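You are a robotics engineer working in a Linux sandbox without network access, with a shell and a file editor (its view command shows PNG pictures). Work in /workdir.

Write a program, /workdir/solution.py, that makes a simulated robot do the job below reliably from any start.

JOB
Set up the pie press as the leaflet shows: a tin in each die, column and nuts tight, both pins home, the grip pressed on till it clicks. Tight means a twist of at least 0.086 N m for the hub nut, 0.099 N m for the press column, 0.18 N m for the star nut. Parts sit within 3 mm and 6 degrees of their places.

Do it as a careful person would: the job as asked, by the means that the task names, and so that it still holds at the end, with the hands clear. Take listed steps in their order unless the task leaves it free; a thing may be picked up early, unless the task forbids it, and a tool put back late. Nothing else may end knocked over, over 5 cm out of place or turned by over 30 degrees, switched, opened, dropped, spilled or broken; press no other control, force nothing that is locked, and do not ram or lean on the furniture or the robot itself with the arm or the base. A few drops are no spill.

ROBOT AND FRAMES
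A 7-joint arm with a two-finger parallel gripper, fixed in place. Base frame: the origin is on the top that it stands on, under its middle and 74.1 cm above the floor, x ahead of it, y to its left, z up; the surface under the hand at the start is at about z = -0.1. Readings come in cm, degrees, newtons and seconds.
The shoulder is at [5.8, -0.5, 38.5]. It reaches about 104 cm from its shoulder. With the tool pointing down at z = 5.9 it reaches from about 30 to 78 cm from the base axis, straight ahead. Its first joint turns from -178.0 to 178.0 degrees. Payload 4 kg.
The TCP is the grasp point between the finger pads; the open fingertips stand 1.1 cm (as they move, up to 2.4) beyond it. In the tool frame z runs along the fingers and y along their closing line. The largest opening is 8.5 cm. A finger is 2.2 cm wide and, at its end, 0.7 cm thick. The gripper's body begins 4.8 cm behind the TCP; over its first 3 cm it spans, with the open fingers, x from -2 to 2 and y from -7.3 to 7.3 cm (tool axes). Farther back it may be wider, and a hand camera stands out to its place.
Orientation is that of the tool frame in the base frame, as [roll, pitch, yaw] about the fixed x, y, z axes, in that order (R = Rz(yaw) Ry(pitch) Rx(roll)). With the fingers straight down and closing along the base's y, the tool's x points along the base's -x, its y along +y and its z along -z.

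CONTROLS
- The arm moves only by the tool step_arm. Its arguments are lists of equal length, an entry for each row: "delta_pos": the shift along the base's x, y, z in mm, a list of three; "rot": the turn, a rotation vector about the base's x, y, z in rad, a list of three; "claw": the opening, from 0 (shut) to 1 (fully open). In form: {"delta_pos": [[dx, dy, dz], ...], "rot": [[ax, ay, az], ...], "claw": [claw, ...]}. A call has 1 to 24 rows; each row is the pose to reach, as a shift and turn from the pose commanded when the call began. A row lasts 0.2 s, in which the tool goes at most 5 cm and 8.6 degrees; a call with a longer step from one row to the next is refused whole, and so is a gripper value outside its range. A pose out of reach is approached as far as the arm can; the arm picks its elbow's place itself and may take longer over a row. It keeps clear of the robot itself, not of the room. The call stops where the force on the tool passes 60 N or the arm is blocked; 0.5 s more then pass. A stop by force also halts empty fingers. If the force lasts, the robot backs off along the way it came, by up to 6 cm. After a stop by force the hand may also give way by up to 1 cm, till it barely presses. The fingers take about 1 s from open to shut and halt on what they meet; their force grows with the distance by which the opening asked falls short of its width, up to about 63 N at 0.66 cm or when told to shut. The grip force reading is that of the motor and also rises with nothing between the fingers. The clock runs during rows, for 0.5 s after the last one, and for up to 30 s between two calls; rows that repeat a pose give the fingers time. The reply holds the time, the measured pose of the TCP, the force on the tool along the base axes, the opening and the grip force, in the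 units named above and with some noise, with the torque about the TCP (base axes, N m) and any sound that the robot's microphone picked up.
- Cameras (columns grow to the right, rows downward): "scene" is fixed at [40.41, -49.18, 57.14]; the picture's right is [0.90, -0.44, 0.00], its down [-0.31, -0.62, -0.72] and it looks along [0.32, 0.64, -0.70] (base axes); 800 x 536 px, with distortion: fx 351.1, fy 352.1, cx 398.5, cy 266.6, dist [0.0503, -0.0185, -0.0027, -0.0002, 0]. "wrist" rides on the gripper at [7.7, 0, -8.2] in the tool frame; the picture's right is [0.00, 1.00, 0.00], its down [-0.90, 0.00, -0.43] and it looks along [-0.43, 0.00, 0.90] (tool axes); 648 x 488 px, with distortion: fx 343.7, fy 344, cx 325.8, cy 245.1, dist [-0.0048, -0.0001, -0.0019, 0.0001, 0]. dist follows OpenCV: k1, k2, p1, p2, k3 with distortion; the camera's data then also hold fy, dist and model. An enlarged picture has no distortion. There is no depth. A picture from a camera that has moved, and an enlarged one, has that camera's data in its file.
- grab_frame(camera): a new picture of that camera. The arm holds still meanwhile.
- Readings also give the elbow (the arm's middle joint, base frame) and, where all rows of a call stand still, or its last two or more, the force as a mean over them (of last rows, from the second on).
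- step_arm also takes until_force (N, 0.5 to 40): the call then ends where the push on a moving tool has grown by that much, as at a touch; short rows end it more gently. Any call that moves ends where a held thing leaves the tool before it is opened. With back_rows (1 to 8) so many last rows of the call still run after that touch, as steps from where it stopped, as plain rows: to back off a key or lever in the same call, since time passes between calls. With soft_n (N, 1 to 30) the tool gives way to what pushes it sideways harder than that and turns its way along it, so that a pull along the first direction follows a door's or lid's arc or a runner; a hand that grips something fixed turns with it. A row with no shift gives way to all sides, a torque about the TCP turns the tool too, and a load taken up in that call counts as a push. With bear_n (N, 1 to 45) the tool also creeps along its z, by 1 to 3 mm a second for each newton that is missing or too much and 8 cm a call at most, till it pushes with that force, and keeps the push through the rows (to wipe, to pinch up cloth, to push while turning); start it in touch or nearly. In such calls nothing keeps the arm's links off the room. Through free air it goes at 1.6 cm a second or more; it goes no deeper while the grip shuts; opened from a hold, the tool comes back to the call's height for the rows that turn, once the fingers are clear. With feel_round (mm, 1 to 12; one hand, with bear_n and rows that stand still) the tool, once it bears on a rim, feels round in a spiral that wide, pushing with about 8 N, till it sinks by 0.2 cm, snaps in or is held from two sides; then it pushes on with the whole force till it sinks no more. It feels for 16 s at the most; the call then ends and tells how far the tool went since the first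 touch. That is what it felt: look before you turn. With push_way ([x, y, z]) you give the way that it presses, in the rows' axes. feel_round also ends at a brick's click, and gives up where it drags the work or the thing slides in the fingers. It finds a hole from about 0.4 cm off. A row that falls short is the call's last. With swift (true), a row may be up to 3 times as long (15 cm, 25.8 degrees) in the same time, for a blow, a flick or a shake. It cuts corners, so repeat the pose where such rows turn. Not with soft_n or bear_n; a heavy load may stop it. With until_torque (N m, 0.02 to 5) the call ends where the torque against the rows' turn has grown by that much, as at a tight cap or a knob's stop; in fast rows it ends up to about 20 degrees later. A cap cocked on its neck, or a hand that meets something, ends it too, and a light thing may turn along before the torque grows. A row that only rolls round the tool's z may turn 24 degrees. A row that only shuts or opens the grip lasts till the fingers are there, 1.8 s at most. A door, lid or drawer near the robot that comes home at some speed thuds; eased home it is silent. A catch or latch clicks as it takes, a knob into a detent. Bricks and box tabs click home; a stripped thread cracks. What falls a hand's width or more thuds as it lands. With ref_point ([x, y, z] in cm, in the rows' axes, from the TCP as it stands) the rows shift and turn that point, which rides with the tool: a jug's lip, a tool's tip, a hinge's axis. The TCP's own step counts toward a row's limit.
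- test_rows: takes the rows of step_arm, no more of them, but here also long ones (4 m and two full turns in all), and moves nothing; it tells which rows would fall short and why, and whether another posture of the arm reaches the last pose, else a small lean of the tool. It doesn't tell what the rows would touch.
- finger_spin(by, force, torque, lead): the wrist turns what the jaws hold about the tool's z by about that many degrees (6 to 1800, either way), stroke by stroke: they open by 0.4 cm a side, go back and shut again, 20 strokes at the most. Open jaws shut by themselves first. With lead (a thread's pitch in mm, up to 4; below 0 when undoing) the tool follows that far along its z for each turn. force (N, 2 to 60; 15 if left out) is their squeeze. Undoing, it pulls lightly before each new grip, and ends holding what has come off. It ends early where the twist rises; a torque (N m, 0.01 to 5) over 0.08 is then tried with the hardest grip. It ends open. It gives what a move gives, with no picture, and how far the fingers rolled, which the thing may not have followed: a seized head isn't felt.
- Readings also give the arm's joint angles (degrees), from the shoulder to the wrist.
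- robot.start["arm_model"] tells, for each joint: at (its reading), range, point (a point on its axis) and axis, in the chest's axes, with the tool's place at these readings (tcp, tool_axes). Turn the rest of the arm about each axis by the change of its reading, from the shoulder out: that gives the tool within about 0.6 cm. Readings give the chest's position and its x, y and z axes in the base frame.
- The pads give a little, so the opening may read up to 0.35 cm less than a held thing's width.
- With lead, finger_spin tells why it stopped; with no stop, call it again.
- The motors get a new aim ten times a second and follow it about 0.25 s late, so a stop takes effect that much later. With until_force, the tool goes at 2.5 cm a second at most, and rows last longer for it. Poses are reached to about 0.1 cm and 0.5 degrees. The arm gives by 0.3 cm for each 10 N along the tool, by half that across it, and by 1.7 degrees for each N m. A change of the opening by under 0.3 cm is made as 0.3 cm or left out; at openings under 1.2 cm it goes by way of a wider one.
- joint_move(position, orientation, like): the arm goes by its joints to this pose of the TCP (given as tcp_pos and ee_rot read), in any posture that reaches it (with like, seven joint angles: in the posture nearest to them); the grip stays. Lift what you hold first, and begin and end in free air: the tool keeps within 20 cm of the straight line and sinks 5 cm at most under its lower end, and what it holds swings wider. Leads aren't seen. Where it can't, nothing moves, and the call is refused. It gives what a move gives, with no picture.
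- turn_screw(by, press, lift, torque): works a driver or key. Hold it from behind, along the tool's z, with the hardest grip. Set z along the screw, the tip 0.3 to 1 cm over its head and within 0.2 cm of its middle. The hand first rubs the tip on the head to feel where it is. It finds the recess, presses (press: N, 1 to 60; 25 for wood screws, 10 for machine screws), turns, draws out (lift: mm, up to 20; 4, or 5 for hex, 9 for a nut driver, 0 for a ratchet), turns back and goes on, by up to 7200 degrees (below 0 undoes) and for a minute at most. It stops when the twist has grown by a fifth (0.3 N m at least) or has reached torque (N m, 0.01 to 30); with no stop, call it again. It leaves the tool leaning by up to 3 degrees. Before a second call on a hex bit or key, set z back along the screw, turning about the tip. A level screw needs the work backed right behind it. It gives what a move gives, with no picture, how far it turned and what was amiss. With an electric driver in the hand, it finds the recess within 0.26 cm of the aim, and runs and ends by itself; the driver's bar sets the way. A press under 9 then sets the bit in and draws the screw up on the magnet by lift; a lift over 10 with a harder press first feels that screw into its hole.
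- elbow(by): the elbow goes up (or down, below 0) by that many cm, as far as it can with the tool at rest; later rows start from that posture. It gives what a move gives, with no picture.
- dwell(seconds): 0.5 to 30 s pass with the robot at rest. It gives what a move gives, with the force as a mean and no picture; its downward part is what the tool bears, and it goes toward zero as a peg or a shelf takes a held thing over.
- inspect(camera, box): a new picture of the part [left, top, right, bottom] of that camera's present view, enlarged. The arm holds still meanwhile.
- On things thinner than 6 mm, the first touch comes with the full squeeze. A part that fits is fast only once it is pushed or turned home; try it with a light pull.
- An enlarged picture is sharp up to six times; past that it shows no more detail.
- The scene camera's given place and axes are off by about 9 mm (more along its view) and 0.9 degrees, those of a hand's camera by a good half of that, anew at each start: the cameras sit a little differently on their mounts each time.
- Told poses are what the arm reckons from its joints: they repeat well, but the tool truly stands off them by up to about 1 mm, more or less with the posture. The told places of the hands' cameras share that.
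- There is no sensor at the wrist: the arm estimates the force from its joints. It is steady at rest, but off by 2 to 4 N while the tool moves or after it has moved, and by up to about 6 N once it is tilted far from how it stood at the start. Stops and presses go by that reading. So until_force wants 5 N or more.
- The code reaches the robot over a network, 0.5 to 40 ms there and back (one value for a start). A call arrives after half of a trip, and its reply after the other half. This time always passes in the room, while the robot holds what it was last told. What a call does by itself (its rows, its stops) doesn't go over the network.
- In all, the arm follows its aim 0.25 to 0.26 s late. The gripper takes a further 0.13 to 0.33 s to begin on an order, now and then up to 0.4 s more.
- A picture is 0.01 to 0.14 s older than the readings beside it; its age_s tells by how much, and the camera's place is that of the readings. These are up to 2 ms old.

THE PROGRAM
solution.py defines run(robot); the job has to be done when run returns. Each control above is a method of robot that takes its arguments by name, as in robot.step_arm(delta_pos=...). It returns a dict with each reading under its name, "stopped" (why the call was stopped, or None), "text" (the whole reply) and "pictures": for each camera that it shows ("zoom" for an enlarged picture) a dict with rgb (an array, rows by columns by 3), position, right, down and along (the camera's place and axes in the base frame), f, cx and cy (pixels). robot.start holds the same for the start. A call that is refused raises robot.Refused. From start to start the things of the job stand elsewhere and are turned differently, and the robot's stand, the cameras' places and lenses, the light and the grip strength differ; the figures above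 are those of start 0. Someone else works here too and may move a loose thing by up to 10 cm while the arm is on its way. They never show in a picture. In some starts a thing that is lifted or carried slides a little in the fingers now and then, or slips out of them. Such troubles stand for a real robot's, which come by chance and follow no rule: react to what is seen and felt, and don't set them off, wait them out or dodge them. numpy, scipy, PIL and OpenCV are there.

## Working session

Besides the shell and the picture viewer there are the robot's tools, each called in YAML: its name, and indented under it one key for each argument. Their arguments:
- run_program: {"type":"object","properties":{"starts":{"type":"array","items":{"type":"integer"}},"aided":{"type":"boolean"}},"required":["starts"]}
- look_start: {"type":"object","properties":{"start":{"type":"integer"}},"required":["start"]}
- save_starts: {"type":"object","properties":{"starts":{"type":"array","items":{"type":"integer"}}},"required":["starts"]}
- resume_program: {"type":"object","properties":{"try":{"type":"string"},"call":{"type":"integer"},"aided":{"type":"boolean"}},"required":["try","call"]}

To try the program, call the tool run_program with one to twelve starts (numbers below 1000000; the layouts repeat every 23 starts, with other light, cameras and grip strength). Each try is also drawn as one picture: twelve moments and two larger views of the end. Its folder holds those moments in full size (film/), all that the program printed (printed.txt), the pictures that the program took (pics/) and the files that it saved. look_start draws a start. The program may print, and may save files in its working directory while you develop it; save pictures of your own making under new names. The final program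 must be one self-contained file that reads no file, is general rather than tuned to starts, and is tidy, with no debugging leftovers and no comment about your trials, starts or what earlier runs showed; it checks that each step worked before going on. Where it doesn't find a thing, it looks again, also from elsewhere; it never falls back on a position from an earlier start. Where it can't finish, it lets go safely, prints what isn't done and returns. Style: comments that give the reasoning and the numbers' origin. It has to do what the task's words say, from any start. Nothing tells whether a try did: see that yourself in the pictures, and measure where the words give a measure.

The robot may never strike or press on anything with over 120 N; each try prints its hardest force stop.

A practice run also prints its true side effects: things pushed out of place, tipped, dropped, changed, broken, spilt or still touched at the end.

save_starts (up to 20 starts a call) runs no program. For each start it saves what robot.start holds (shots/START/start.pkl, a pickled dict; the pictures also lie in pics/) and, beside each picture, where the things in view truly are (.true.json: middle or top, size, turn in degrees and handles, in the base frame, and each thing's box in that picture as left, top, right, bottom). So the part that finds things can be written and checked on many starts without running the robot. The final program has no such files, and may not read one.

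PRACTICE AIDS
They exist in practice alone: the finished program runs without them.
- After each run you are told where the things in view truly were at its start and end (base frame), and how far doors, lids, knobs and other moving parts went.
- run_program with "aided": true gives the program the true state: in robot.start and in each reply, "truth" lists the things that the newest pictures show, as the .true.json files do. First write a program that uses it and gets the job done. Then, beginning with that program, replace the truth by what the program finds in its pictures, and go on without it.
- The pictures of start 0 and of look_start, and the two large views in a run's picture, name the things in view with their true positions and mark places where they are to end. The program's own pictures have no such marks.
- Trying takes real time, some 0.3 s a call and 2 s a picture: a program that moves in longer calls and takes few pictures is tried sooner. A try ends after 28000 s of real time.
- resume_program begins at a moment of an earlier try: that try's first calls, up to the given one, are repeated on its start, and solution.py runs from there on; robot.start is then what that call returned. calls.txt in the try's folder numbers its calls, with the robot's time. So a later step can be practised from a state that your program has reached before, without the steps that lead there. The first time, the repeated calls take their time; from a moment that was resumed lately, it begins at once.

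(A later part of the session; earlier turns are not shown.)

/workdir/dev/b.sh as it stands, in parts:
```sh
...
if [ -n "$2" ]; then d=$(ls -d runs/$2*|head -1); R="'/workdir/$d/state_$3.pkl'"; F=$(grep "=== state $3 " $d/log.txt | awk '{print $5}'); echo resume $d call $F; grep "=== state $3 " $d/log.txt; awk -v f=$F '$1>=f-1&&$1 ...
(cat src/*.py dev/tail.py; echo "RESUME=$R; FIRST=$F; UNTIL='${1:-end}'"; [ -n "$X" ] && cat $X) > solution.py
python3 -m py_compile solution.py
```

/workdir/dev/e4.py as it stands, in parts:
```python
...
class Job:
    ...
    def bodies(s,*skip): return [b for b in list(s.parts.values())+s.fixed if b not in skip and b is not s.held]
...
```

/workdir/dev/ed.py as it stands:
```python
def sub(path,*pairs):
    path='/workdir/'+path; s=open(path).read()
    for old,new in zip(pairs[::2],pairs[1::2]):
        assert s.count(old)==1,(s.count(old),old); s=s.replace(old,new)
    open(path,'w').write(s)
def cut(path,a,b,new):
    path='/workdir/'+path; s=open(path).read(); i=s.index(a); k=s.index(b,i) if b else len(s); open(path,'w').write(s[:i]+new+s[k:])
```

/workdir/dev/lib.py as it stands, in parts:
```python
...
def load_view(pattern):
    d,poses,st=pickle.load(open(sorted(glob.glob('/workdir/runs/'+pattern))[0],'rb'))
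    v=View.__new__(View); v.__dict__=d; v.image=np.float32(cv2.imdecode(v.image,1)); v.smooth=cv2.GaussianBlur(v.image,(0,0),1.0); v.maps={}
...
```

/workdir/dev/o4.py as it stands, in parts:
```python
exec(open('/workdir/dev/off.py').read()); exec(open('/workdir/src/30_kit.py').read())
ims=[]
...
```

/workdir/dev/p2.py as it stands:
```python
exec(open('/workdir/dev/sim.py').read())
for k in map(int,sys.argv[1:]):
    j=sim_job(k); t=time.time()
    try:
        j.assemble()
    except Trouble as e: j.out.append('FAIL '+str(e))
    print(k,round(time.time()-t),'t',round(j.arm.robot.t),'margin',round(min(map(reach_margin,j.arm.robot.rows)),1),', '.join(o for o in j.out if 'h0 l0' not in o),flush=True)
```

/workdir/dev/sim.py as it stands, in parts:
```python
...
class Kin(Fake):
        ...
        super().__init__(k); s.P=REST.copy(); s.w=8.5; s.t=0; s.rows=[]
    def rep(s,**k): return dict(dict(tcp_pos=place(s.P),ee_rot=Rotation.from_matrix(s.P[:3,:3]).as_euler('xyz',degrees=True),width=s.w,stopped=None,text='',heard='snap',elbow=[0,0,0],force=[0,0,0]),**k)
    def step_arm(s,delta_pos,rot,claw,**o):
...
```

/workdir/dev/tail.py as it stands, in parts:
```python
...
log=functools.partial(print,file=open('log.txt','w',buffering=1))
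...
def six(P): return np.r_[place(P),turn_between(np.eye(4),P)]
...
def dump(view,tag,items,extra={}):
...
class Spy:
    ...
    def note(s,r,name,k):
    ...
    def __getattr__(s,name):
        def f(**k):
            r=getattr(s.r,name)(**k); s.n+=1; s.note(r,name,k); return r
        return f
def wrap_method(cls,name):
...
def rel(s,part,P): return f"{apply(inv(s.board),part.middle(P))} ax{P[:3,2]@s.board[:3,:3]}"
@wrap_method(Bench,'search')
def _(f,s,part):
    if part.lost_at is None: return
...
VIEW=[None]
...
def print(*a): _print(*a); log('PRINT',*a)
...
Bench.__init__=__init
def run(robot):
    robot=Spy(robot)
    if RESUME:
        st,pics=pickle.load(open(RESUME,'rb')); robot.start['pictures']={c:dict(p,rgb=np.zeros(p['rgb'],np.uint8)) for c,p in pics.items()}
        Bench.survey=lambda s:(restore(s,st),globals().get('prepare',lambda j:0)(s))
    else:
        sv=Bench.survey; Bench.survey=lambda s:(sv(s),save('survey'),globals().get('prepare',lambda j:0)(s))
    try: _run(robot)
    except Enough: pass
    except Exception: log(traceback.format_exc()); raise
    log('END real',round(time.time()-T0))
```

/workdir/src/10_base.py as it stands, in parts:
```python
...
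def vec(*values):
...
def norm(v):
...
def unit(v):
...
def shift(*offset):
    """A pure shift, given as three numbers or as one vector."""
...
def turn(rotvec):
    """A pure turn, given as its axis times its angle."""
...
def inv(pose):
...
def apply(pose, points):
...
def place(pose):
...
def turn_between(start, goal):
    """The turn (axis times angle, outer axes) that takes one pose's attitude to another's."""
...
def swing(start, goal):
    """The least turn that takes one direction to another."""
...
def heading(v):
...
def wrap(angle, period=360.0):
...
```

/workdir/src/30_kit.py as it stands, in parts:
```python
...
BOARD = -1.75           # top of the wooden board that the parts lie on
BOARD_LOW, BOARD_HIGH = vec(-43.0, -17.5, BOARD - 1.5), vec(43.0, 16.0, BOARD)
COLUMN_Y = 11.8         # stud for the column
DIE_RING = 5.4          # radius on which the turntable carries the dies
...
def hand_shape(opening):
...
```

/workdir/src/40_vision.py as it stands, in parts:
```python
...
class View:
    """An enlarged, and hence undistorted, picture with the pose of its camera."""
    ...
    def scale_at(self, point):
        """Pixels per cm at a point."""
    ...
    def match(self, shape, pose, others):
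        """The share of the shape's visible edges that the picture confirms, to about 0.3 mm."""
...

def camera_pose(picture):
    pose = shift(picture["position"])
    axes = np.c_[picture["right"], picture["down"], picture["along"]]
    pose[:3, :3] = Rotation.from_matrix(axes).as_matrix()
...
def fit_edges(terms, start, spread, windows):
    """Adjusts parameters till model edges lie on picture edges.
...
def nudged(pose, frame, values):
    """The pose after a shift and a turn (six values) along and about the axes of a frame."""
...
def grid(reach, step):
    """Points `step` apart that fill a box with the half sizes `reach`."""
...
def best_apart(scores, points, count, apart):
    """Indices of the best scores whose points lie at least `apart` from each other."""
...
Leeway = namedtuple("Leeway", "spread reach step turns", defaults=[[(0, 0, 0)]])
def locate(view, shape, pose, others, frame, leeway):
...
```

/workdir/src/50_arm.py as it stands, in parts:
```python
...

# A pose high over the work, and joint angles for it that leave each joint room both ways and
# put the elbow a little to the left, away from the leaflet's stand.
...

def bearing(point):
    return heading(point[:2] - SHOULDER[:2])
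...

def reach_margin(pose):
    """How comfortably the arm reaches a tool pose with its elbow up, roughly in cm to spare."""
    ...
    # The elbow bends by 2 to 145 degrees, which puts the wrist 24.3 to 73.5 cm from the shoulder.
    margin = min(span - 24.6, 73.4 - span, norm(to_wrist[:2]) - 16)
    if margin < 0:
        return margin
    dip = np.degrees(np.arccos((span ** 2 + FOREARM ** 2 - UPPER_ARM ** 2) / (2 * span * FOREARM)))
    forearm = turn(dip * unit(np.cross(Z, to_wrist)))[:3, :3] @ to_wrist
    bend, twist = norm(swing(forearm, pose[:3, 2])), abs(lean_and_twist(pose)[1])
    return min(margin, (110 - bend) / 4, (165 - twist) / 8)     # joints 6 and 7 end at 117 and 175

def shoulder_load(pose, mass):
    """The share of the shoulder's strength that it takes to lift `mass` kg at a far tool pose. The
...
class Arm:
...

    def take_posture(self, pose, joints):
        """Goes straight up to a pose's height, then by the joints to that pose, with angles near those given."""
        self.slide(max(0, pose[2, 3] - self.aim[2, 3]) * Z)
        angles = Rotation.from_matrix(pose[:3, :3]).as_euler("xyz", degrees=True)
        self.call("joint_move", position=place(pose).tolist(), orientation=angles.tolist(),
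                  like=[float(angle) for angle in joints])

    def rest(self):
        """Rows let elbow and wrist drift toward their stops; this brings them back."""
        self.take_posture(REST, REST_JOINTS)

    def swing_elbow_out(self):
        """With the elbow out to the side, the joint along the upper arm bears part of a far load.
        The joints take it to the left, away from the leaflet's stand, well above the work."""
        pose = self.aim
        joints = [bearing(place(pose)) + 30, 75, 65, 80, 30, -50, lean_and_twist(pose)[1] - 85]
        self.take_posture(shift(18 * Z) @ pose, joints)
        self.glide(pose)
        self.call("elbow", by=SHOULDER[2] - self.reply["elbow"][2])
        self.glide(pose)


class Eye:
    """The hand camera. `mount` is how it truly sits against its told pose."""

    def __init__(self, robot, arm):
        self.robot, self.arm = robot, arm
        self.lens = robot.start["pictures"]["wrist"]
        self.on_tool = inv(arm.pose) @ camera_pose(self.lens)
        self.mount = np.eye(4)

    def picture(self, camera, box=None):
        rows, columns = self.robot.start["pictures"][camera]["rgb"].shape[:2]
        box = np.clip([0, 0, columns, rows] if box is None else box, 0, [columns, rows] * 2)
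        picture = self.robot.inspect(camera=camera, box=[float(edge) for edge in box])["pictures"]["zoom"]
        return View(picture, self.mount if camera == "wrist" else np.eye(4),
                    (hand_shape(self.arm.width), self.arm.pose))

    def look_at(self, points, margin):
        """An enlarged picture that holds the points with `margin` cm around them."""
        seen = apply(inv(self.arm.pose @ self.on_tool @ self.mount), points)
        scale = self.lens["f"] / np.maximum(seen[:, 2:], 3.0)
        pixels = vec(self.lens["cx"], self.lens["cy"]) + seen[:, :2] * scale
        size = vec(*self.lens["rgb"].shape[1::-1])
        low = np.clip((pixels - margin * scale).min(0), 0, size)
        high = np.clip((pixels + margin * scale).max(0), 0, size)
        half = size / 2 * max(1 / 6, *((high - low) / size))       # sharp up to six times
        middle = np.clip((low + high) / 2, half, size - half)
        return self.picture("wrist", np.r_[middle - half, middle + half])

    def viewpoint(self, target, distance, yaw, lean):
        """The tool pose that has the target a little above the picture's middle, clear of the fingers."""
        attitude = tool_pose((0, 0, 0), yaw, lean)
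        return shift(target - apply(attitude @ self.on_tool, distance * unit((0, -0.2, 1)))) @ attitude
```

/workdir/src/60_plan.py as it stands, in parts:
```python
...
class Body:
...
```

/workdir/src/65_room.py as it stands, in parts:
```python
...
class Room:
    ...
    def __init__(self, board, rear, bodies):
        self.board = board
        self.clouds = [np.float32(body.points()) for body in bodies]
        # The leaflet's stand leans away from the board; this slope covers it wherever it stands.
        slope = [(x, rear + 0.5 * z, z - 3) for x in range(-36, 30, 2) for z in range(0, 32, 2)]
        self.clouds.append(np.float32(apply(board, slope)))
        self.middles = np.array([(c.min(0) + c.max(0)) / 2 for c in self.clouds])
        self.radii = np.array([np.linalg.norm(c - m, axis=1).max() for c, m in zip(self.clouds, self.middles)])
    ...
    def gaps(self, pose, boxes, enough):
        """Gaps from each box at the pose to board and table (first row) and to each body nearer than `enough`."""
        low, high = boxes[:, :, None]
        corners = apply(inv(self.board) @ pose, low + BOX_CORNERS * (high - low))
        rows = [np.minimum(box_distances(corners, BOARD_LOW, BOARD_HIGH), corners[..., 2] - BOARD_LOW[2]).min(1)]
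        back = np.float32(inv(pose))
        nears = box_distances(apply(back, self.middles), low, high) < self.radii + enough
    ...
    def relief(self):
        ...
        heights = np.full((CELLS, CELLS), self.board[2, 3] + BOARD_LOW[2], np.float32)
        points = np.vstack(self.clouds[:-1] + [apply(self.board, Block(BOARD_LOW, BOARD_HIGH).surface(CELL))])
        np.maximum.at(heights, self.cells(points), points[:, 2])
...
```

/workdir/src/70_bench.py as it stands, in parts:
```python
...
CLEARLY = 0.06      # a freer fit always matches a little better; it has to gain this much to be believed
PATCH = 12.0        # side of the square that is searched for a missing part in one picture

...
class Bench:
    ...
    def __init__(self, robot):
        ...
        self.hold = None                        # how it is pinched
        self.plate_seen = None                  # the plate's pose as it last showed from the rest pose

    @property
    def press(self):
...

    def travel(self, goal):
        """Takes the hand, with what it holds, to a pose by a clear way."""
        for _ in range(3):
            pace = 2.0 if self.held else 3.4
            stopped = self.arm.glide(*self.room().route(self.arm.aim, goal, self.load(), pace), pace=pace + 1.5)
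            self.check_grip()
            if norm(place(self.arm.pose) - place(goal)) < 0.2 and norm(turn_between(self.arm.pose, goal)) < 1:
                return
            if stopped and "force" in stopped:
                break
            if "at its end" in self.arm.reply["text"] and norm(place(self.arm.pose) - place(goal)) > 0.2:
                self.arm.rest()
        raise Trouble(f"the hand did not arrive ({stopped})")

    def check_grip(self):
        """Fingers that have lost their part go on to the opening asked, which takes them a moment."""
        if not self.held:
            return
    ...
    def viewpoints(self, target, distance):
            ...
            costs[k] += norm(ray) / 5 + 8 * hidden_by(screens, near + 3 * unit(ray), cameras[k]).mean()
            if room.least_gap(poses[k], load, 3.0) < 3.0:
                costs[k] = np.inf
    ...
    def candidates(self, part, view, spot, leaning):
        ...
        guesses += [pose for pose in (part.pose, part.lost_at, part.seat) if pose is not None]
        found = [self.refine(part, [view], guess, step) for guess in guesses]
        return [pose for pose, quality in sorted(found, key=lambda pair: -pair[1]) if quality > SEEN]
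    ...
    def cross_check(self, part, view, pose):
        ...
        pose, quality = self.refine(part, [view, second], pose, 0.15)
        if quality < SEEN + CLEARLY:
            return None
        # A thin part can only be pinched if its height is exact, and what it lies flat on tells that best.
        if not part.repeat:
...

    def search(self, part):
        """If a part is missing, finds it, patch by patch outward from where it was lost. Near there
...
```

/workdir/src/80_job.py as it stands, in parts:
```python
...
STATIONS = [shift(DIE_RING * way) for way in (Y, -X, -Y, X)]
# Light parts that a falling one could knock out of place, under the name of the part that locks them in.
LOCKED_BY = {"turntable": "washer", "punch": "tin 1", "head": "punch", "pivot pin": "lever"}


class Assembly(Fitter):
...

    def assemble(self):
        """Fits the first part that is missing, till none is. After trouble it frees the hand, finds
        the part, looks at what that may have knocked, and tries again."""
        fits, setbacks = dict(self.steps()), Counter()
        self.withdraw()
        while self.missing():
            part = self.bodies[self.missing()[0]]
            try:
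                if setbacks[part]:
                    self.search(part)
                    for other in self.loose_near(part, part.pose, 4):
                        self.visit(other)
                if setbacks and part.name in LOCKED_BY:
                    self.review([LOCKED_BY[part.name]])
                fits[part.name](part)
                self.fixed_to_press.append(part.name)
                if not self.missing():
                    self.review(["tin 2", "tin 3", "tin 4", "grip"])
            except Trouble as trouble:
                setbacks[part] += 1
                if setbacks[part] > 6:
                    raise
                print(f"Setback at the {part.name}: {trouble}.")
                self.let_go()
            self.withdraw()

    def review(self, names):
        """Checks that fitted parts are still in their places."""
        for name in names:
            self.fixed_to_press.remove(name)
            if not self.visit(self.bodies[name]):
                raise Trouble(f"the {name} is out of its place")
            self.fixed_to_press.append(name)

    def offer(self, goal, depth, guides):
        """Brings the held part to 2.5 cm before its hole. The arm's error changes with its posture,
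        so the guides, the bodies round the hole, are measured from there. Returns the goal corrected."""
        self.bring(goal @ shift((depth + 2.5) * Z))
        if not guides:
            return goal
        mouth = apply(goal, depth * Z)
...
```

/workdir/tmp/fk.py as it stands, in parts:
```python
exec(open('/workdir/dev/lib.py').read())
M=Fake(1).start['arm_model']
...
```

View /workdir/tmp/v.png

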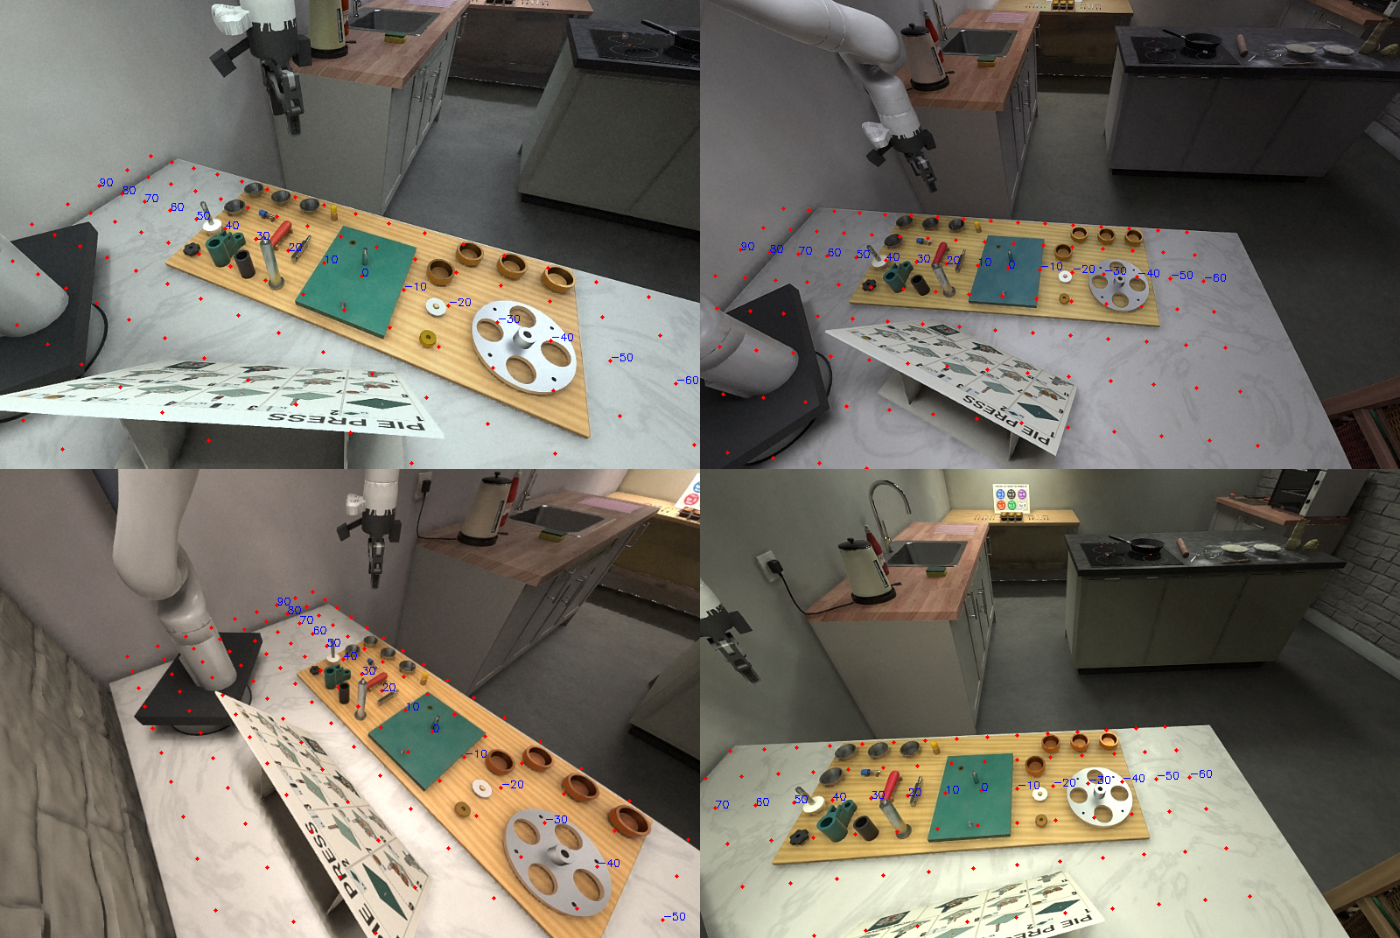

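```bash
cd /workdir && cat > tmp/e.py <<'E'
exec(open('/workdir/dev/ed.py').read())
sub('src/50_arm.py',
'''    margin = min(span - 24.6, 73.4 - span, norm(to_wrist[:2]) - 16)
''','''    # With the wrist over the base or far round to a side, the elbow would near the walls behind the robot.
    margin = min(span - 24.6, 73.4 - span, norm(to_wrist[:2]) - 19, (60 - abs(heading(to_wrist) - 20)) / 2)
''',
'''def shoulder_load(pose, mass):''','''def posture(pose, swivel):
    """Joint angles for a tool pose, with the elbow swung to the left by `swivel`. The wrist can bend
    either way; the way is taken that leaves joints 5 and 7 the most room."""
    to_wrist = shoulder_to_wrist(pose)
    span, left = min(norm(to_wrist), UPPER_ARM + FOREARM - 0.1), unit(np.cross(Z, to_wrist))
    rise, dip = triangle_angle(span, UPPER_ARM, FOREARM), triangle_angle(span, FOREARM, UPPER_ARM)
    upper_arm = (turn(-swivel * unit(to_wrist)) @ turn(swing(Z, to_wrist) - rise * left)
                 @ turn(heading(to_wrist) * Z))
    wrist = inv(upper_arm @ turn((rise + dip) * Y)) @ pose @ turn(180 * Z)
    (j1, j2, j3), (j5, j6, j7) = Rotation.from_matrix([upper_arm[:3, :3], wrist[:3, :3]]).as_euler("ZYZ", True)
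    ways = [[-j5, j6, -j7], [wrap(180 - j5), -j6, wrap(180 - j7)]]
    return [j1, j2, -j3, rise + dip] + min(ways, key=lambda way: max(abs(way[0]), abs(way[2])))


def shoulder_load(pose, mass):''',
'''def reach_margin(pose):''','''def triangle_angle(side, other_side, opposite):
    return np.degrees(np.arccos((side ** 2 + other_side ** 2 - opposite ** 2) / (2 * side * other_side)))


def reach_margin(pose):''',
'''    dip = np.degrees(np.arccos((span ** 2 + FOREARM ** 2 - UPPER_ARM ** 2) / (2 * span * FOREARM)))
    forearm = turn(dip * unit(np.cross(Z, to_wrist)))[:3, :3] @ to_wrist
''','''    forearm = apply(turn(triangle_angle(span, FOREARM, UPPER_ARM) * unit(np.cross(Z, to_wrist))), to_wrist)
''')
E
python3 tmp/e.py; cat > tmp/a.py <<'E'
import sys; sys.path.insert(0,'/workdir/tmp')
from fk import *
for q in ([26.6, 28.7, 34.4, 79.3, -16.4, 76.8, 98.0],[13.2, 88.5, 74.4, 46.7, 79.0, -51.7, -137.9],[-11,71,-36,134,126,115,-174],[-4.6, 81.6, 45.2, 75.8, -153.6, 29.5, 110.6],[-3,89,26,34,-80,8,53],[36.0, 50.5, -0.2, 137.8, -37.9, -5.4, 76.1]):
    P=fk(q); print(q,reach_margin(P))
    for sw in (0,15,60):
        p=posture(P,sw); print('  ',sw,np.int32(p),six(inv(P)@fk(p)))
E
python3 tmp/a.py; grep -h -B1 -A1 'elbow {}' runs/02[67]*/log.txt | sed -E 's/ +/ /g' | cut -c1-100 | grep -v '^ s\|--' | head -24; grep -h -A1 '^take' runs/02[67]*/log.txt | grep -B1 joint_move | grep take | cut -c1-70
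```

```text
[26.6, 28.7, 34.4, 79.3, -16.4, 76.8, 98.0] 8.785413590785026
   0 [ 5 26  0 78  0 74 84] [ 0.14  0.01 -0.02 -0.   -0.    0.  ]
   15 [ 22  28  27  78 -13  76  95] [ 0.19  0.52  0.26 -0.   -0.    0.  ]
   60 [ 44  48  83  78 -48  92 122] [-0.15  1.35  0.91 -0.   -0.    0.01]
[13.2, 88.5, 74.4, 46.7, 79.0, -51.7, -137.9] 5.417885996848341
   0 [-6 75  0 45 -9 24 13] [ 0.01 -0.14 -0.02 -0.    0.    0.  ]
   15 [ -1  76  15  45 -35  27  27] [-0.11 -0.08  0.29 -0.    0.    0.  ]
   60 [ 10  85  60  45 -88  44  43] [-0.44  0.51  0.97 -0.    0.   -0.  ]
[-11, 71, -36, 134, 126, 115, -174] 5.197082569076802
   0 [ 16  61   0 135 -60 -84 -13] [-0.07 -0.06 -0.14 -0.    0.    0.01]
   15 [ 29  63  15 135 -59 -71 -21] [-0.35 -0.18  0.03 -0.    0.01  0.01]
   60 [ 57  82  55 135 -38 -35 -57] [-0.95 -0.23  0.63 -0.    0.01  0.01]
[-4.6, 81.6, 45.2, 75.8, -153.6, 29.5, 110.6] 6.379608840990336
   0 [-27  73   0  74  -8 -23   5] [-0.03 -0.14 -0.03 -0.    0.    0.  ]
   15 [-19  74  15  74   5 -23 -20] [-0.26 -0.1   0.22 -0.    0.    0.  ]
   60 [  0  88  56  74  29 -33 -84] [-0.76  0.43  0.8  -0.    0.    0.  ]
[-3, 89, 26, 34, -80, 8, 53] 2.9304640328469986
   0 [ -9  88   0  33  38   3 -40] [-0.04 -0.13 -0.03 -0.    0.    0.  ]
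   15 [ -5  88  14  33 -55   4  39] [-0.25 -0.09  0.15  0.    0.    0.  ]
   60 [   2   95   58   33 -108   18   49] [-0.83  0.51  0.6  -0.    0.   -0.  ]
[36.0, 50.5, -0.2, 137.8, -37.9, -5.4, 76.1] 3.6871430141886883
   0 [ 36  50   0 137 -36  -5  74] [ 0.09 -0.1  -0.   -0.   -0.    0.01]
   15 [ 50  52  18 137  70 -12 -32] [ 0.23  0.05  0.3  -0.   -0.    0.01]
   60 [ 78  74  62 137  84 -56 -49] [ 0.38  0.58  1.03 -0.01  0.    0.01]
 !call 97 joint_move {} [7.7, 55.1, 45.0, 88.9, 54.4, -24.3, -82.2] [40.59, 3.9, 62.21]
 !call 99 elbow {} [16.8, 89.6, 68.0, 86.3, 30.4, -42.9, -94.6] [46.5, 11.31, 38.22]
 !call 223 joint_move {} [-14.4, 61.3, -13.4, 47.1, 9.7, 32.9, 3.8] [41.6, -9.7, 58.8]
 !call 225 elbow {} [-28.5, 90.4, -70.5, 48.3, 97.8, 39.0, -32.1] [42.51, -20.9, 38.8]
 !call 223 joint_move {} [-14.2, 61.4, -13.1, 46.3, 11.0, 33.6, 1.8] [41.58, -9.59, 58.7]
 !call 225 elbow {} [-28.7, 91.1, -73.0, 48.3, 101.3, 40.5, -33.9] [42.41, -21.09, 38.31]
 !call 276 joint_move {} [-5.4, 62.6, -1.1, 40.2, -2.5, 42.5, 6.6] [43.11, -4.1, 57.89]
 !call 278 elbow {} [-22.5, 90.4, -73.2, 43.4, 93.3, 45.6, -26.9] [44.51, -16.98, 38.82]
 !call 226 joint_move {} [-12.1, 62.7, 4.1, 38.6, 0.0, 44.1, -6.1] [42.5, -8.41, 57.69]
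 !call 228 elbow {} [5.6, 88.3, 75.2, 45.2, -93.6, 48.6, 26.6] [48.01, 3.09, 39.12]
 !call 101 joint_move {} [5.3, 58.1, 52.4, 88.0, 58.4, -28.3, -90.9] [41.91, 2.52, 60.29]
 !call 103 elbow {} [10.6, 88.4, 66.5, 85.8, 30.6, -42.0, -93.2] [47.5, 6.91, 39.09]
 !call 231 joint_move {} [-19.5, 61.6, -12.2, 46.0, 7.6, 33.7, 5.2] [40.6, -12.81, 58.59]
 !call 233 elbow {} [-33.9, 90.1, -69.9, 47.5, 95.8, 38.5, -30.3] [40.39, -24.21, 39.0]
 !call 285 joint_move {} [-6.8, 62.2, 5.6, 40.7, -1.9, 42.7, -5.0] [42.9, -4.99, 58.1]
 !call 287 elbow {} [11.1, 88.1, 74.1, 46.9, -93.3, 47.6, 27.6] [47.5, 7.1, 39.31]
 !call 273 joint_move {} [2.2, 69.8, 52.8, 58.5, 80.9, -28.3, -121.0] [45.74, 0.7, 52.49]
 !call 275 elbow {} [2.3, 88.9, 57.0, 54.5, 49.1, -26.7, -102.3] [48.1, 0.89, 38.81]
 !call 225 joint_move {} [10.1, 68.7, 59.6, 43.5, 108.7, -55.6, -147.6] [44.9, 6.02, 53.29]
 !call 227 elbow {} [13.2, 88.5, 74.4, 46.7, 79.0, -51.7, -137.9] [47.19, 8.59, 39.0]
 !moved 229 pie die [-25.4 -14.99 -0.37] 0 140.0
take turntable hold 0 lean 55 twist -3 cost 14.7 load 0.99 call 92
take die 3 hold 0 lean 40 twist 6 cost 13.3 load 0.98 call 218
take die 3 hold 0 lean 40 twist 5 cost 13.5 load 0.98 call 218
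take die 3 hold 0 lean 35 twist 4 cost 12.2 load 0.98 call 272
take die 3 hold 0 lean 35 twist -4 cost 12.9 load 0.98 call 221
take turntable hold 0 lean 55 twist -3 cost 15.0 load 0.99 call 96
take die 3 hold 0 lean 40 twist 6 cost 13.9 load 0.98 call 226
take die 3 hold 0 lean 35 twist -4 cost 12.4 load 0.98 call 280
take die 4 hold 0 lean 55 twist 0 cost 16.5 load 0.99 call 268
take die 3 hold 0 lean 35 twist 5 cost 12.1 load 0.98 call 221
```

```bash
cd /workdir && cat > tmp/e.py <<'E'
exec(open('/workdir/dev/ed.py').read())
cut('src/50_arm.py','def posture(pose, swivel):','def shoulder_load','''def postures(pose, swivel):
    """Joint angles for a tool pose with the elbow swung to the left by `swivel`, one set for each
    way that the wrist can bend. Shoulder and wrist each turn about z, y and z."""
    to_wrist = shoulder_to_wrist(pose)
    span, left = min(norm(to_wrist), UPPER_ARM + FOREARM - 0.1), unit(np.cross(Z, to_wrist))
    rise, dip = triangle_angle(span, UPPER_ARM, FOREARM), triangle_angle(span, FOREARM, UPPER_ARM)
    upper_arm = turn(-swivel * unit(to_wrist)) @ turn(swing(Z, to_wrist) - rise * left) @ turn(heading(to_wrist) * Z)
    wrist = inv(upper_arm @ turn((rise + dip) * Y)) @ pose @ turn(180 * Z)
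    (j1, j2, j3), (j5, j6, j7) = Rotation.from_matrix([upper_arm[:3, :3], wrist[:3, :3]]).as_euler("ZYZ", degrees=True)
    return wrap(vec([j1, j2, -j3, rise + dip, -j5, j6, -j7], [j1, j2, -j3, rise + dip, 180 - j5, -j6, 180 - j7]))


''')
cut('src/50_arm.py','    def take_posture(self','class Eye','''    def take_posture(self, pose, joints):
        """Goes straight up to a pose's height, then by the joints to that pose, with angles near those
        given. The robot's search for a way does not succeed every time."""
        angles = Rotation.from_matrix(pose[:3, :3]).as_euler("xyz", degrees=True)
        for higher in range(6):
            self.slide(max(0, pose[2, 3] + higher - self.aim[2, 3]) * Z)
            with suppress(Trouble):
                self.call("joint_move", position=place(pose).tolist(), orientation=angles.tolist(), like=joints.tolist())
                return
        raise Trouble("the arm finds no way to another posture")

    def rest(self):
        """Rows let elbow and wrist drift toward their stops; this brings them back."""
        self.take_posture(REST, postures(REST, SWIVEL)[0])

    def unwind_above(self, pose, swivel):
        """Goes to above a pose, clear of the press, in the posture that leaves joints 5 and 7 most room there."""
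        way = abs(postures(pose, swivel)[:, 4::2]).max(1).argmin()
        above = shift(max(0, 30 - pose[2, 3]) * Z) @ pose
        self.take_posture(above, postures(above, swivel)[way])

    def is_wound_up(self):
        return abs(vec(*self.reply["joint angles"])[4::2]).max() > 167

    def swing_elbow_out(self):
        """With the elbow out to the side, the joint along the upper arm bears part of a far load."""
        pose = self.aim
        self.unwind_above(pose, 60)
        self.glide(pose)
        self.call("elbow", by=SHOULDER[2] - self.reply["elbow"][2])
        self.glide(pose)


''')
cut('src/50_arm.py','# A pose high over the work','def bearing','''REST = tool_pose((55, 5, 37), -90)      # high over the work, where each joint has room both ways
SWIVEL = 18         # the elbow is kept this far to the left, away from the leaflet's stand


''')
cut('src/50_arm.py','class Eye','    def viewpoint','''class Eye:
    """The cameras. `mount` is how the hand camera truly sits against its told pose."""

    def __init__(self, robot, arm):
        self.robot, self.arm = robot, arm
        self.lenses = robot.start["pictures"]
        self.on_tool = inv(arm.pose) @ camera_pose(self.lenses["wrist"])
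        self.mount = np.eye(4)

    def picture(self, camera, box=None):
        rows, columns = self.lenses[camera]["rgb"].shape[:2]
        box = np.clip([0, 0, columns, rows] if box is None else box, 0, [columns, rows] * 2)
        picture = self.robot.inspect(camera=camera, box=[float(edge) for edge in box])["pictures"]["zoom"]
        return View(picture, self.mount if camera == "wrist" else np.eye(4),
                    (hand_shape(self.arm.width), self.arm.pose))

    def look_at(self, points, margin, camera="wrist"):
        """An enlarged picture that holds the points with `margin` cm around them."""
        lens = self.lenses[camera]
        pose = self.arm.pose @ self.on_tool @ self.mount if camera == "wrist" else camera_pose(lens)
        seen = apply(inv(pose), points)
        scale = lens["f"] / np.maximum(seen[:, 2:], 3.0)
        pixels = vec(lens["cx"], lens["cy"]) + seen[:, :2] * scale
        size = vec(*lens["rgb"].shape[1::-1])
        low = np.clip((pixels - margin * scale).min(0), 0, size)
        high = np.clip((pixels + margin * scale).max(0), 0, size)
        half = size / 2 * max(1 / 6, *((high - low) / size))       # sharp up to six times
        middle = np.clip((low + high) / 2, half, size - half)
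        return self.picture(camera, np.r_[middle - half, middle + half])

''')
sub('src/65_room.py','''        self.board = board
        self.clouds = [np.float32(body.points()) for body in bodies]
        # The leaflet's stand leans away from the board; this slope covers it wherever it stands.
        slope = [(x, rear + 0.5 * z, z - 3) for x in range(-36, 30, 2) for z in range(0, 32, 2)]
        self.clouds.append(np.float32(apply(board, slope)))
''','''        self.board, self.rear = board, rear
        self.clouds = [np.float32(body.points()) for body in bodies]
''',
'''to board and table (first row) and to each body nearer than `enough`."""''','''to the surroundings (first row) and to each body nearer than `enough`."""''',
'''        rows = [np.minimum(box_distances(corners, BOARD_LOW, BOARD_HIGH), corners[..., 2] - BOARD_LOW[2]).min(1)]
''','''        x, y, height = np.moveaxis(corners - BOARD_LOW * Z, -1, 0)
        to_leaflet = 0.89 * (self.rear - y) + 0.45 * height     # its stand leans back by 27 degrees or more
        rows = [np.min([box_distances(corners, BOARD_LOW, BOARD_HIGH), height, to_leaflet, SIDE_WALL - x], (0, 2))]
''','self.clouds[:-1] +','self.clouds +')
sub('src/30_kit.py','''COLUMN_Y = 11.8 ''','''SIDE_WALL = 72.0        # the table stands in a corner, whose side wall is a little beyond this x
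COLUMN_Y = 11.8 ''')
sub('src/40_vision.py','''

def camera_pose(picture):''','''
    def share_shown(self, points, others):
        """The share of the points that lie in the picture and behind none of the other bodies."""
        pixels = self.pixels(apply(inv(self.pose), points))
        inside = ((pixels > 0) & (pixels < self.size)).all(1)
        return float(np.mean(inside & ~hidden_by([self.hand] + others, points, place(self.pose))))

    def change_at(self, points, earlier):
        """How much the picture differs round each point from an earlier one of the same view, 0 to 1.
        A pixel has changed if its colour is off by well over the grain and 12 % of its brightness."""
        before = earlier.smooth * self.smooth.mean((0, 1)) / earlier.smooth.mean((0, 1))
        usual = 5 * self.grain + 0.12 * np.linalg.norm(np.maximum(before, self.smooth), axis=2)
        change = np.clip(np.linalg.norm(self.smooth - before, axis=2) / usual - 1, 0, 1)
        change = cv2.GaussianBlur(change, (0, 0), 0.8 * self.scale_at(points.mean(0)))
        at = np.float32(self.pixels(apply(inv(self.pose), points)))
        return cv2.remap(change, at[None, :, 0], at[None, :, 1], cv2.INTER_LINEAR)[0]


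def camera_pose(picture):''')
sub('src/70_bench.py',
'''as it last showed from the rest pose
''','''as it last showed from the rest pose
        self.before = None                      # the scene camera's picture from before the present step
''',
'''PATCH = 12.0 ''','''FOUND = 0.58        # of thousands of poses tried in a search, the best false ones match about half
PATCH = 12.0 ''',
'''            if room.least_gap(poses[k], load, 3.0) < 3.0:''','''            if min(room.least_gap(poses[k], load, 3.0), 1.5 * reach_margin(poses[k])) < 3.0:''')
cut('src/70_bench.py','    def travel(self','    def check_grip','''    def travel(self, goal):
        """Takes the hand, with what it holds, to a pose by a clear way. The wrist has to arrive with
        room to turn on."""
        arm, pace = self.arm, 2.0 if self.held else 3.4
        for last_try in (False, False, True):
            stopped = arm.glide(*self.room().route(arm.aim, goal, self.load(), pace), pace=pace + 1.5) or ""
            joint_at_end = "at its end" in arm.reply["text"]
            self.check_grip()
            arrived = norm(place(arm.pose) - place(goal)) < 0.2 and norm(turn_between(arm.pose, goal)) < 1
            if arrived and (last_try or not arm.is_wound_up()):
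                return
            if last_try or "force" in stopped or "outside" in stopped:
                raise Trouble(f"the hand did not arrive ({stopped})")
            if joint_at_end or arm.is_wound_up():
                arm.unwind_above(goal, SWIVEL)

''')
cut('src/70_bench.py','        found = [self.refine(part, [view], guess','        # A thin part can only','''        found = sorted((self.refine(part, [view], guess, step) for guess in guesses), key=lambda pair: -pair[1])
        middles = np.array([part.middle(pose) for pose, _ in found])
        return [found[k][0] for k in best_apart([quality - SEEN for _, quality in found], middles, 2, 1.0)]

    def refine(self, part, views, pose, slack):
        """Fits a part, free in all directions, to pictures. Returns its pose and its worst match. A few
        edges match anywhere, so a pose that shows less than 60 % of the part counts less."""
        frame, others = shift(part.middle(pose)), self.screens(part, part.middle(pose))
        terms = [(view, part.shape, others, lambda x, view=view: (view.pose, nudged(pose, frame, x))) for view in views]
        found = nudged(pose, frame, fit_edges(terms, np.zeros(6), (1, 1, 1, 15, 15, 15), np.geomspace(slack, 0.02, 6)))
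        if any(twin.shape is part.shape and twin is not part and twin.lost_at is None
               and norm(twin.middle() - part.middle(found)) < 1 for twin in self.bodies.values()):
            return found, 0.0
        return found, min(view.match(part.shape, found, others)
                          * min(1, view.share_shown(part.points(found), others) / 0.6) ** 0.4 for view in views)

    def cross_check(self, part, view, pose):
        """Looks at a candidate from another side, which also fixes its depth. Returns its pose or None."""
        middle = part.middle(pose)
        ray = unit(place(view.pose) - middle)
        self.travel(min(self.viewpoints(middle, 18 + part.radius), default=REST,
                        key=lambda tool: unit(place(tool @ self.eye.on_tool) - middle) @ ray))
        second = self.eye.look_at(part.points(pose), 1.5)
        pose, _ = locate(second, part.shape, pose, self.screens(part, middle), shift(middle) @ turn(swing(Z, ray)),
                         Leeway((0.1, 0.1, 1.5, 0, 0, 0), (0, 0, 2.4), 0.2))
        pose, quality = self.refine(part, [view, second], pose, 0.15)
        if quality < FOUND:
            return None
''')
E
python3 tmp/e.py
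cat > dev/s1.py <<'E'
# offline check of search ranking and cross checks on dumps: s1.py GLOB
exec(open('/workdir/dev/lib.py').read())
import re
def tr(j,part,P):
    t=[t for t in j.st['truth'] if t['name'].endswith(part.name.rstrip(' 1234'))]
    return min((norm(t['centre']-part.middle(P)) for t in t),default=-1)
for f in sorted(glob.glob('/workdir/runs/'+sys.argv[1]+'/v*_x*.pkl')):
    n=int(re.search(r'/v(\d+)_',f)[1]); d=f[14:].split('/')[0]
    g=max(x for x in glob.glob(f'/workdir/runs/{d}/v*_g*') if x<f)
    v1,P1,j=load_view(g[14:]); v2,P2,j2=load_view(f[14:]); part=next(b for k,b in j.bodies.items() if f.endswith('_x'+k.replace(' ','')+'.pkl')); P=P2[0]
    o=j.screens(part,part.middle(P)); Q,q=j.refine(part,[v1,v2],P,.05)
    if q>.35 or tr(j,part,P)<.5: print(d[:3],d[-3:],n,part.name,'err %.1f q %.2f'%(tr(j,part,P),q),vec(*[v.match(part.shape,P,o) for v in(v1,v2)]),vec(*[v.share_shown(part.points(P),o) for v in(v1,v2)]))
E
python3 dev/s1.py '02[67]*'
```

```text
026 112 84 tin 4 err 0.1 q 0.84 [0.93 0.84] [1. 1.]
026 113 65 tin 1 err 0.1 q 0.80 [0.84 0.8 ] [1. 1.]
026 118 4 column err -1.0 q 0.58 [0.59 0.73] [0.95 0.95]
026 118 72 tin 1 err 0.1 q 0.84 [0.87 0.84] [1. 1.]
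026 118 145 lever err 0.2 q 0.52 [0.51 0.74] [0.71 0.88]
026 118 148 lever err 0.2 q 0.67 [0.67 0.74] [0.86 0.82]
026 118 168 lever err 0.1 q 0.75 [0.78 0.8 ] [0.97 0.53]
026 119 126 tin 4 err 0.1 q 0.57 [0.74 0.6 ] [0.96 0.98]
026 120 22 turntable err 0.1 q 0.92 [0.92 0.94] [1. 1.]
026 120 49 die 1 err 0.1 q 0.79 [0.94 0.79] [1. 1.]
026 121 46 die 1 err 0.1 q 0.86 [0.9  0.86] [0.66 0.66]
026 121 55 die 3 err 0.1 q 0.78 [0.87 0.79] [1. 1.]
026 122 48 die 2 err 0.1 q 0.76 [0.9  0.75] [1. 1.]
026 122 54 die 2 err 0.1 q 0.73 [0.86 0.73] [1. 1.]
026 122 113 star nut err -1.0 q 0.62 [0.65 0.62] [1. 1.]
026 123 54 die 3 err 0.2 q 0.77 [0.92 0.77] [1. 1.]
026 123 57 die 3 err 0.2 q 0.78 [0.79 0.77] [1. 1.]
027 126 12 sleeve err 19.6 q 0.36 [0.33 0.36] [1. 1.]
027 126 15 sleeve err 13.9 q 0.38 [0.43 0.61] [0.64 0.69]
027 126 29 sleeve err 0.1 q 0.56 [0.56 0.91] [1. 1.]
027 126 71 die 2 err 0.1 q 0.66 [0.87 0.66] [1. 1.]
027 126 141 lever err 25.5 q 0.35 [0.58 0.35] [1. 1.]
027 126 146 lever err 0.1 q 0.00 [0.   0.85] [0.09 0.9 ]
027 126 149 lever err 0.1 q 0.68 [0.68 0.77] [1.   0.89]
027 128 10 sleeve err 16.0 q 0.39 [0.44 0.4 ] [0.98 0.99]
027 128 13 sleeve err 8.6 q 0.45 [0.46 0.45] [1. 1.]
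027 128 15 sleeve err 28.7 q 0.43 [0.45 0.48] [0.63 0.68]
027 128 35 sleeve err 41.8 q 0.41 [0.46 0.53] [0.45 0.49]
027 128 41 sleeve err 27.9 q 0.37 [0.64 0.48] [0.38 0.3 ]
027 128 56 sleeve err 17.0 q 0.36 [0.38 0.36] [0.99 0.99]
027 128 80 sleeve err 15.9 q 0.41 [0.41 0.43] [0.99 0.99]
027 128 91 sleeve err 28.0 q 0.39 [0.4  0.54] [0.58 0.96]
027 128 104 sleeve err 39.9 q 0.36 [0.59 0.35] [0.77 1.  ]
027 128 128 sleeve err 0.1 q 0.81 [0.9 0.8] [1. 1.]
027 128 173 hub nut err -1.0 q 0.62 [0.77 0.61] [0.83 0.83]
027 130 9 sleeve err 0.1 q 0.78 [0.8  0.82] [0.99 0.97]
027 130 33 hub nut err -1.0 q 0.59 [0.7 0.6] [1. 1.]
027 130 76 tin 1 err 0.0 q 0.71 [0.83 0.75] [1. 1.]
027 130 112 lever err 0.1 q 0.79 [0.79 0.88] [0.93 0.93]
027 130 122 star nut err -1.0 q 0.64 [0.64 0.72] [1. 1.]
027 131 42 die 1 err 0.1 q 0.79 [0.88 0.79] [1. 1.]
027 134 53 die 3 err 0.0 q 0.73 [0.82 0.74] [1. 1.]
027 135 59 die 4 err 0.6 q 0.37 [0.53 0.37] [1. 1.]
027 135 61 die 4 err 0.2 q 0.80 [0.86 0.8 ] [1. 1.]
```

```bash
cd /workdir && cat > tmp/e.py <<'E'
exec(open('/workdir/dev/ed.py').read())
sub('src/70_bench.py','''FOUND = 0.58        # of thousands of poses tried in a search, the best false ones match about half
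''','','quality < FOUND','quality < SEEN + CLEARLY',
'''Returns its pose and its worst match. A few
        edges match anywhere, so a pose that shows less than 60 % of the part counts less."""''','''Returns its pose and its match, in which the
        worst picture counts most. A few edges match anywhere, so a part that is largely hidden counts less."""''',
'''        return found, min(view.match(part.shape, found, others)
                          * min(1, view.share_shown(part.points(found), others) / 0.6) ** 0.4 for view in views)
''','''        matches = [view.match(part.shape, found, others) * min(1, view.share_shown(part.points(found), others) / 0.6) ** 0.4
                   for view in views]
        return found, (min(matches) + np.mean(matches)) / 2
''')
cut('src/70_bench.py','    def search(self',None,'''    def overview(self):
        return self.eye.look_at(apply(self.board, grid((42, 21, 0), 21) + BOARD * Z), 6, "scene")

    def changed_spots(self):
        """Where the table looks different from before the present step, the clearest first."""
        self.withdraw()
        spots = apply(self.board, grid((56, 30, 0), 1.0) + 10 * Y)
        spots = self.room().settled(np.zeros((1, 3)), spots) + 0.5 * Z
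        return spots[best_apart(self.overview().change_at(spots, self.before) - 0.04, spots, 5, PATCH / 2)]

    def search(self, part, hints=None):
        """If a part is missing, finds it: first where something has changed, then patch by patch outward
        from where it was lost. Near there it may lean on something or be hidden from one side."""
        if part.lost_at is None:
            return
        hints = self.changed_spots() if hints is None else hints
        last = part.middle(part.lost_at)
        spots = last * (X + Y) + self.press[2, 3] * Z + grid((4 * PATCH, 4 * PATCH, 0), PATCH)
        spots = list(spots[box_distances(apply(inv(self.board), spots), BOARD_LOW, BOARD_HIGH + 5 * Y) < 6])
        spots += [] if part.seat is None else [part.middle(part.seat)]
        ranked = [(0.2 * k, hint) for k, hint in enumerate(hints)]
        ranked += [(0.3 + norm((spot - last)[:2]) / PATCH, spot) for spot in spots]
        looks = sorted((rank + side, k, side) for k, (rank, _) in enumerate(ranked) for side in range(3))
        for _, k, side in looks[:40]:
            rank, spot = ranked[k]
            with suppress(Trouble):
                for viewpoint in self.viewpoints(spot, 22 + part.radius)[side:side + 1]:
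                    self.travel(viewpoint)
                    view = self.eye.look_at([spot], 0.7 * PATCH + part.radius)
                    for pose in self.candidates(part, view, spot, leaning=rank < 1.8):
                        found = self.cross_check(part, view, pose)
                        if found is not None:
                            part.pose, part.lost_at = found, None
                            return
        raise Trouble(f"the {part.name} is not to be found")
''')
sub('src/80_job.py','''# Light parts that a falling one could knock out of place, under the name of the part that locks them in.
LOCKED_BY = {"turntable": "washer", "punch": "tin 1", "head": "punch", "pivot pin": "lever"}
''','''# Light parts that a falling one could knock out of their seats, each with the part that locks it in.
LOCKS = {"tin 1": "punch", "tin 2": None, "tin 3": None, "tin 4": None, "punch": "head", "lever": "pivot pin"}
''')
cut('src/80_job.py','    def assemble(self','    def offer(self','''    def assemble(self):
        """Fits the first part that is missing, till none is. After trouble it frees the hand, sees
        how things lie and tries again."""
        fits, setbacks = dict(self.steps()), Counter()
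        while self.missing():
            part = self.bodies[self.missing()[0]]
            try:
                if setbacks[part]:
                    self.take_stock(part)
                else:
                    self.withdraw()
                    self.before = self.overview()
                fits[part.name](part)
                self.fixed_to_press.append(part.name)
                if not self.missing():
                    self.review(["tin 2", "tin 3", "tin 4", "grip"])
            except Trouble as trouble:
                setbacks[part] += 1
                if setbacks[part] > 6:
                    raise
                print(f"Setback at the {part.name}: {trouble}.")
                self.let_go()

    def take_stock(self, part):
        """Finds a part that was lost, and looks at those that it may have knocked."""
        hints = self.changed_spots()
        self.search(part, hints)
        for other in self.bodies.values():
            if (isinstance(other, Part) and other is not part
                    and any(norm((spot - other.middle())[:2]) < other.radius + 3 for spot in (part.middle(), *hints))):
                if other.name not in self.fixed_to_press:
                    self.visit(other)
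                elif other.name in LOCKS and LOCKS[other.name] not in self.fixed_to_press:
                    self.review([other.name])

    def review(self, names):
        """Checks that fitted parts are still in their places."""
        for name in names:
            self.fixed_to_press.remove(name)
            if not self.visit(self.bodies[name]):
                raise Trouble(f"the {name} is out of its place")
            self.fixed_to_press.append(name)

''')
cut('src/80_job.py','def run(robot):',None,'''def run(robot):
    job = Assembly(robot)
    try:
        job.survey()
        job.assemble()
        print("The pie press is set up.")
    except (Trouble, robot.Refused) as trouble:
        print(f"Stopped: {trouble}. Not fitted: {', '.join(job.missing()) or 'nothing'}.")
        with suppress(Trouble, robot.Refused):
            job.let_go()
    with suppress(Trouble, robot.Refused):
        job.arm.rest()
''')
sub('dev/tail.py','''@wrap_method(Bench,'search')
def _(f,s,part):''','''@wrap_method(Bench,'changed_spots')
def _(f,s):
    h=f(); v=VIEW[0]; n=dump(v,'scene',[([Loop(1.5,np.eye(4))],shift(p)) for p in h]); pickle.dump((np.uint8(s.before.image),np.uint8(v.image)),open(f'pair{n}.pkl','wb'))
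    log(f' HINTS{n}',*[f'{apply(inv(s.board),p).round()}{c:.2f}' for p,c in zip(h,v.change_at(h,s.before) if len(h) else [])]); return h
@wrap_method(Arm,'unwind_above')
def _(f,s,pose,sw):
    log('NOTE unwind',sw,np.int32(s.reply['joint angles'])); return f()
@wrap_method(Bench,'visit')
def _(f,s,part):
    log(' visit',part.name); return f()
@wrap_method(Bench,'search')
def _(f,s,part,*a):''',
'''            r=getattr(s.r,name)(**k); s.n+=1; s.note(r,name,k); return r''','''            try: r=getattr(s.r,name)(**k)
            except s.Refused as e: log('NOTE refused',name,e); raise
            s.n+=1; s.note(r,name,k); return r''')
sub('dev/sim.py',"elbow=[0,0,0],force=[0,0,0])","elbow=[0,0,0],force=[0,0,0],**{'joint angles':[0]*7})")
E
python3 tmp/e.py; python3 dev/p2.py 1 2 5 8 2>&1 | cut -c1-700; grep -h -B3 'left the tool' runs/02[567]*/log.txt | grep -o 'row [0-9]*: the held' | sort | uniq -c; grep -h 'SEARCH' runs/02[567]*/log.txt | sed -E 's/ +/ /g' | awk '{z=$(NF-3)} 1' | grep -v ' -0.[0-9]*\] ax' | cut -c1-90
```

```text
Traceback (most recent call last):
  File "/workdir/dev/p2.py", line 5, in <module>
    j.assemble()
    ~~~~~~~~~~^^
  File "<string>", line 1698, in assemble
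  File "<string>", line 1428, in overview
  File "<string>", line 777, in look_at
  File "<string>", line 761, in picture
AttributeError: 'Kin' object has no attribute 'inspect'
      1 row 10: the held
      1 row 11: the held
      1 row 13: the held
      1 row 15: the held
      2 row 1: the held
      2 row 2: the held
      2 row 3: the held
      3 row 4: the held
      6 row 5: the held
      2 row 6: the held
      5 row 7: the held
      1 row 8: the held
      1 row 9: the held
SEARCH hub nut call 120
SEARCH tin 4 call 310
SEARCH washer call 78
SEARCH tin 3 call 291
SEARCH star nut call 420
SEARCH grip call 511
SEARCH tin 3 call 296
SEARCH tin 4 call 329
SEARCH tin 4 call 351
SEARCH tin 4 call 302
SEARCH tin 4 call 315
SEARCH column call 40 lost [16. 11.43 8.9 ] ax[ 0. -0. 1.]
SEARCH lever call 592 lost [-0.04 5.09 12.14] ax[ 0. -0. 1.]
SEARCH lever call 618 lost [-0.52 5.11 14.25] ax[-0.04 -0.04 1. ]
SEARCH lever call 702 lost [-0.49 5.21 13.87] ax[-0.02 0.01 1. ]
SEARCH tin 4 call 516 lost [ 5.46 -0.01 2.76] ax[0. 0. 1.]
SEARCH turntable call 111 lost [-22.71 3.91 6.6 ] ax[-0. -0. 1.]
SEARCH die 1 call 221 lost [-15.91 -4.58 2.45] ax[-0. 0. 1.]
SEARCH die 1 call 190 lost [0.02 5.4 1.62] ax[0. 0.02 1. ]
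SEARCH die 2 call 208 lost [-15.46 -8.07 3.88] ax[-0.01 -0. 1. ]
SEARCH die 2 call 217 lost [-17.98 -10.97 -0.4 ] ax[-0. 0. 1.]
SEARCH star nut call 471 lost [17.91 11.66 11.54] ax[-0. 0. 1.]
SEARCH die 3 call 232 lost [-21.8 -10.4 3.74] ax[-0.06 -0. 1. ]
SEARCH die 3 call 254 lost [-27.02 -12.25 1.84] ax[ 0. -0.01 1. ]
SEARCH sleeve call 68 lost [14.96 11.67 4.59] ax[-0.01 0. 1. ]
SEARCH lever call 556 lost [ 0.02 5.12 12.16] ax[0. 0. 1.]
SEARCH lever call 576 lost [-3.51 20.03 1.04] ax[0.27 0.37 0.89]
SEARCH sleeve call 68 lost [17.41 11.5 4.5 ] ax[-0.01 -0. 1. ]
SEARCH hub nut call 596 lost [-2.87 1.95 8.19] ax[-0. 0. 1.]
SEARCH sleeve call 66 lost [23.52 11.49 4.28] ax[-0. -0. 1.]
SEARCH hub nut call 162 lost [-8.24 5.69 4.24] ax[0. 0. 1.]
SEARCH lever call 512 lost [15.46 0.99 2.02] ax[ 0. -0. 1.]
SEARCH star nut call 560 lost [24.55 11.54 2.39] ax[-0. -0. 1.]
SEARCH die 1 call 192 lost [-10.32 -1.07 4.89] ax[-0.01 0.02 1. ]
```

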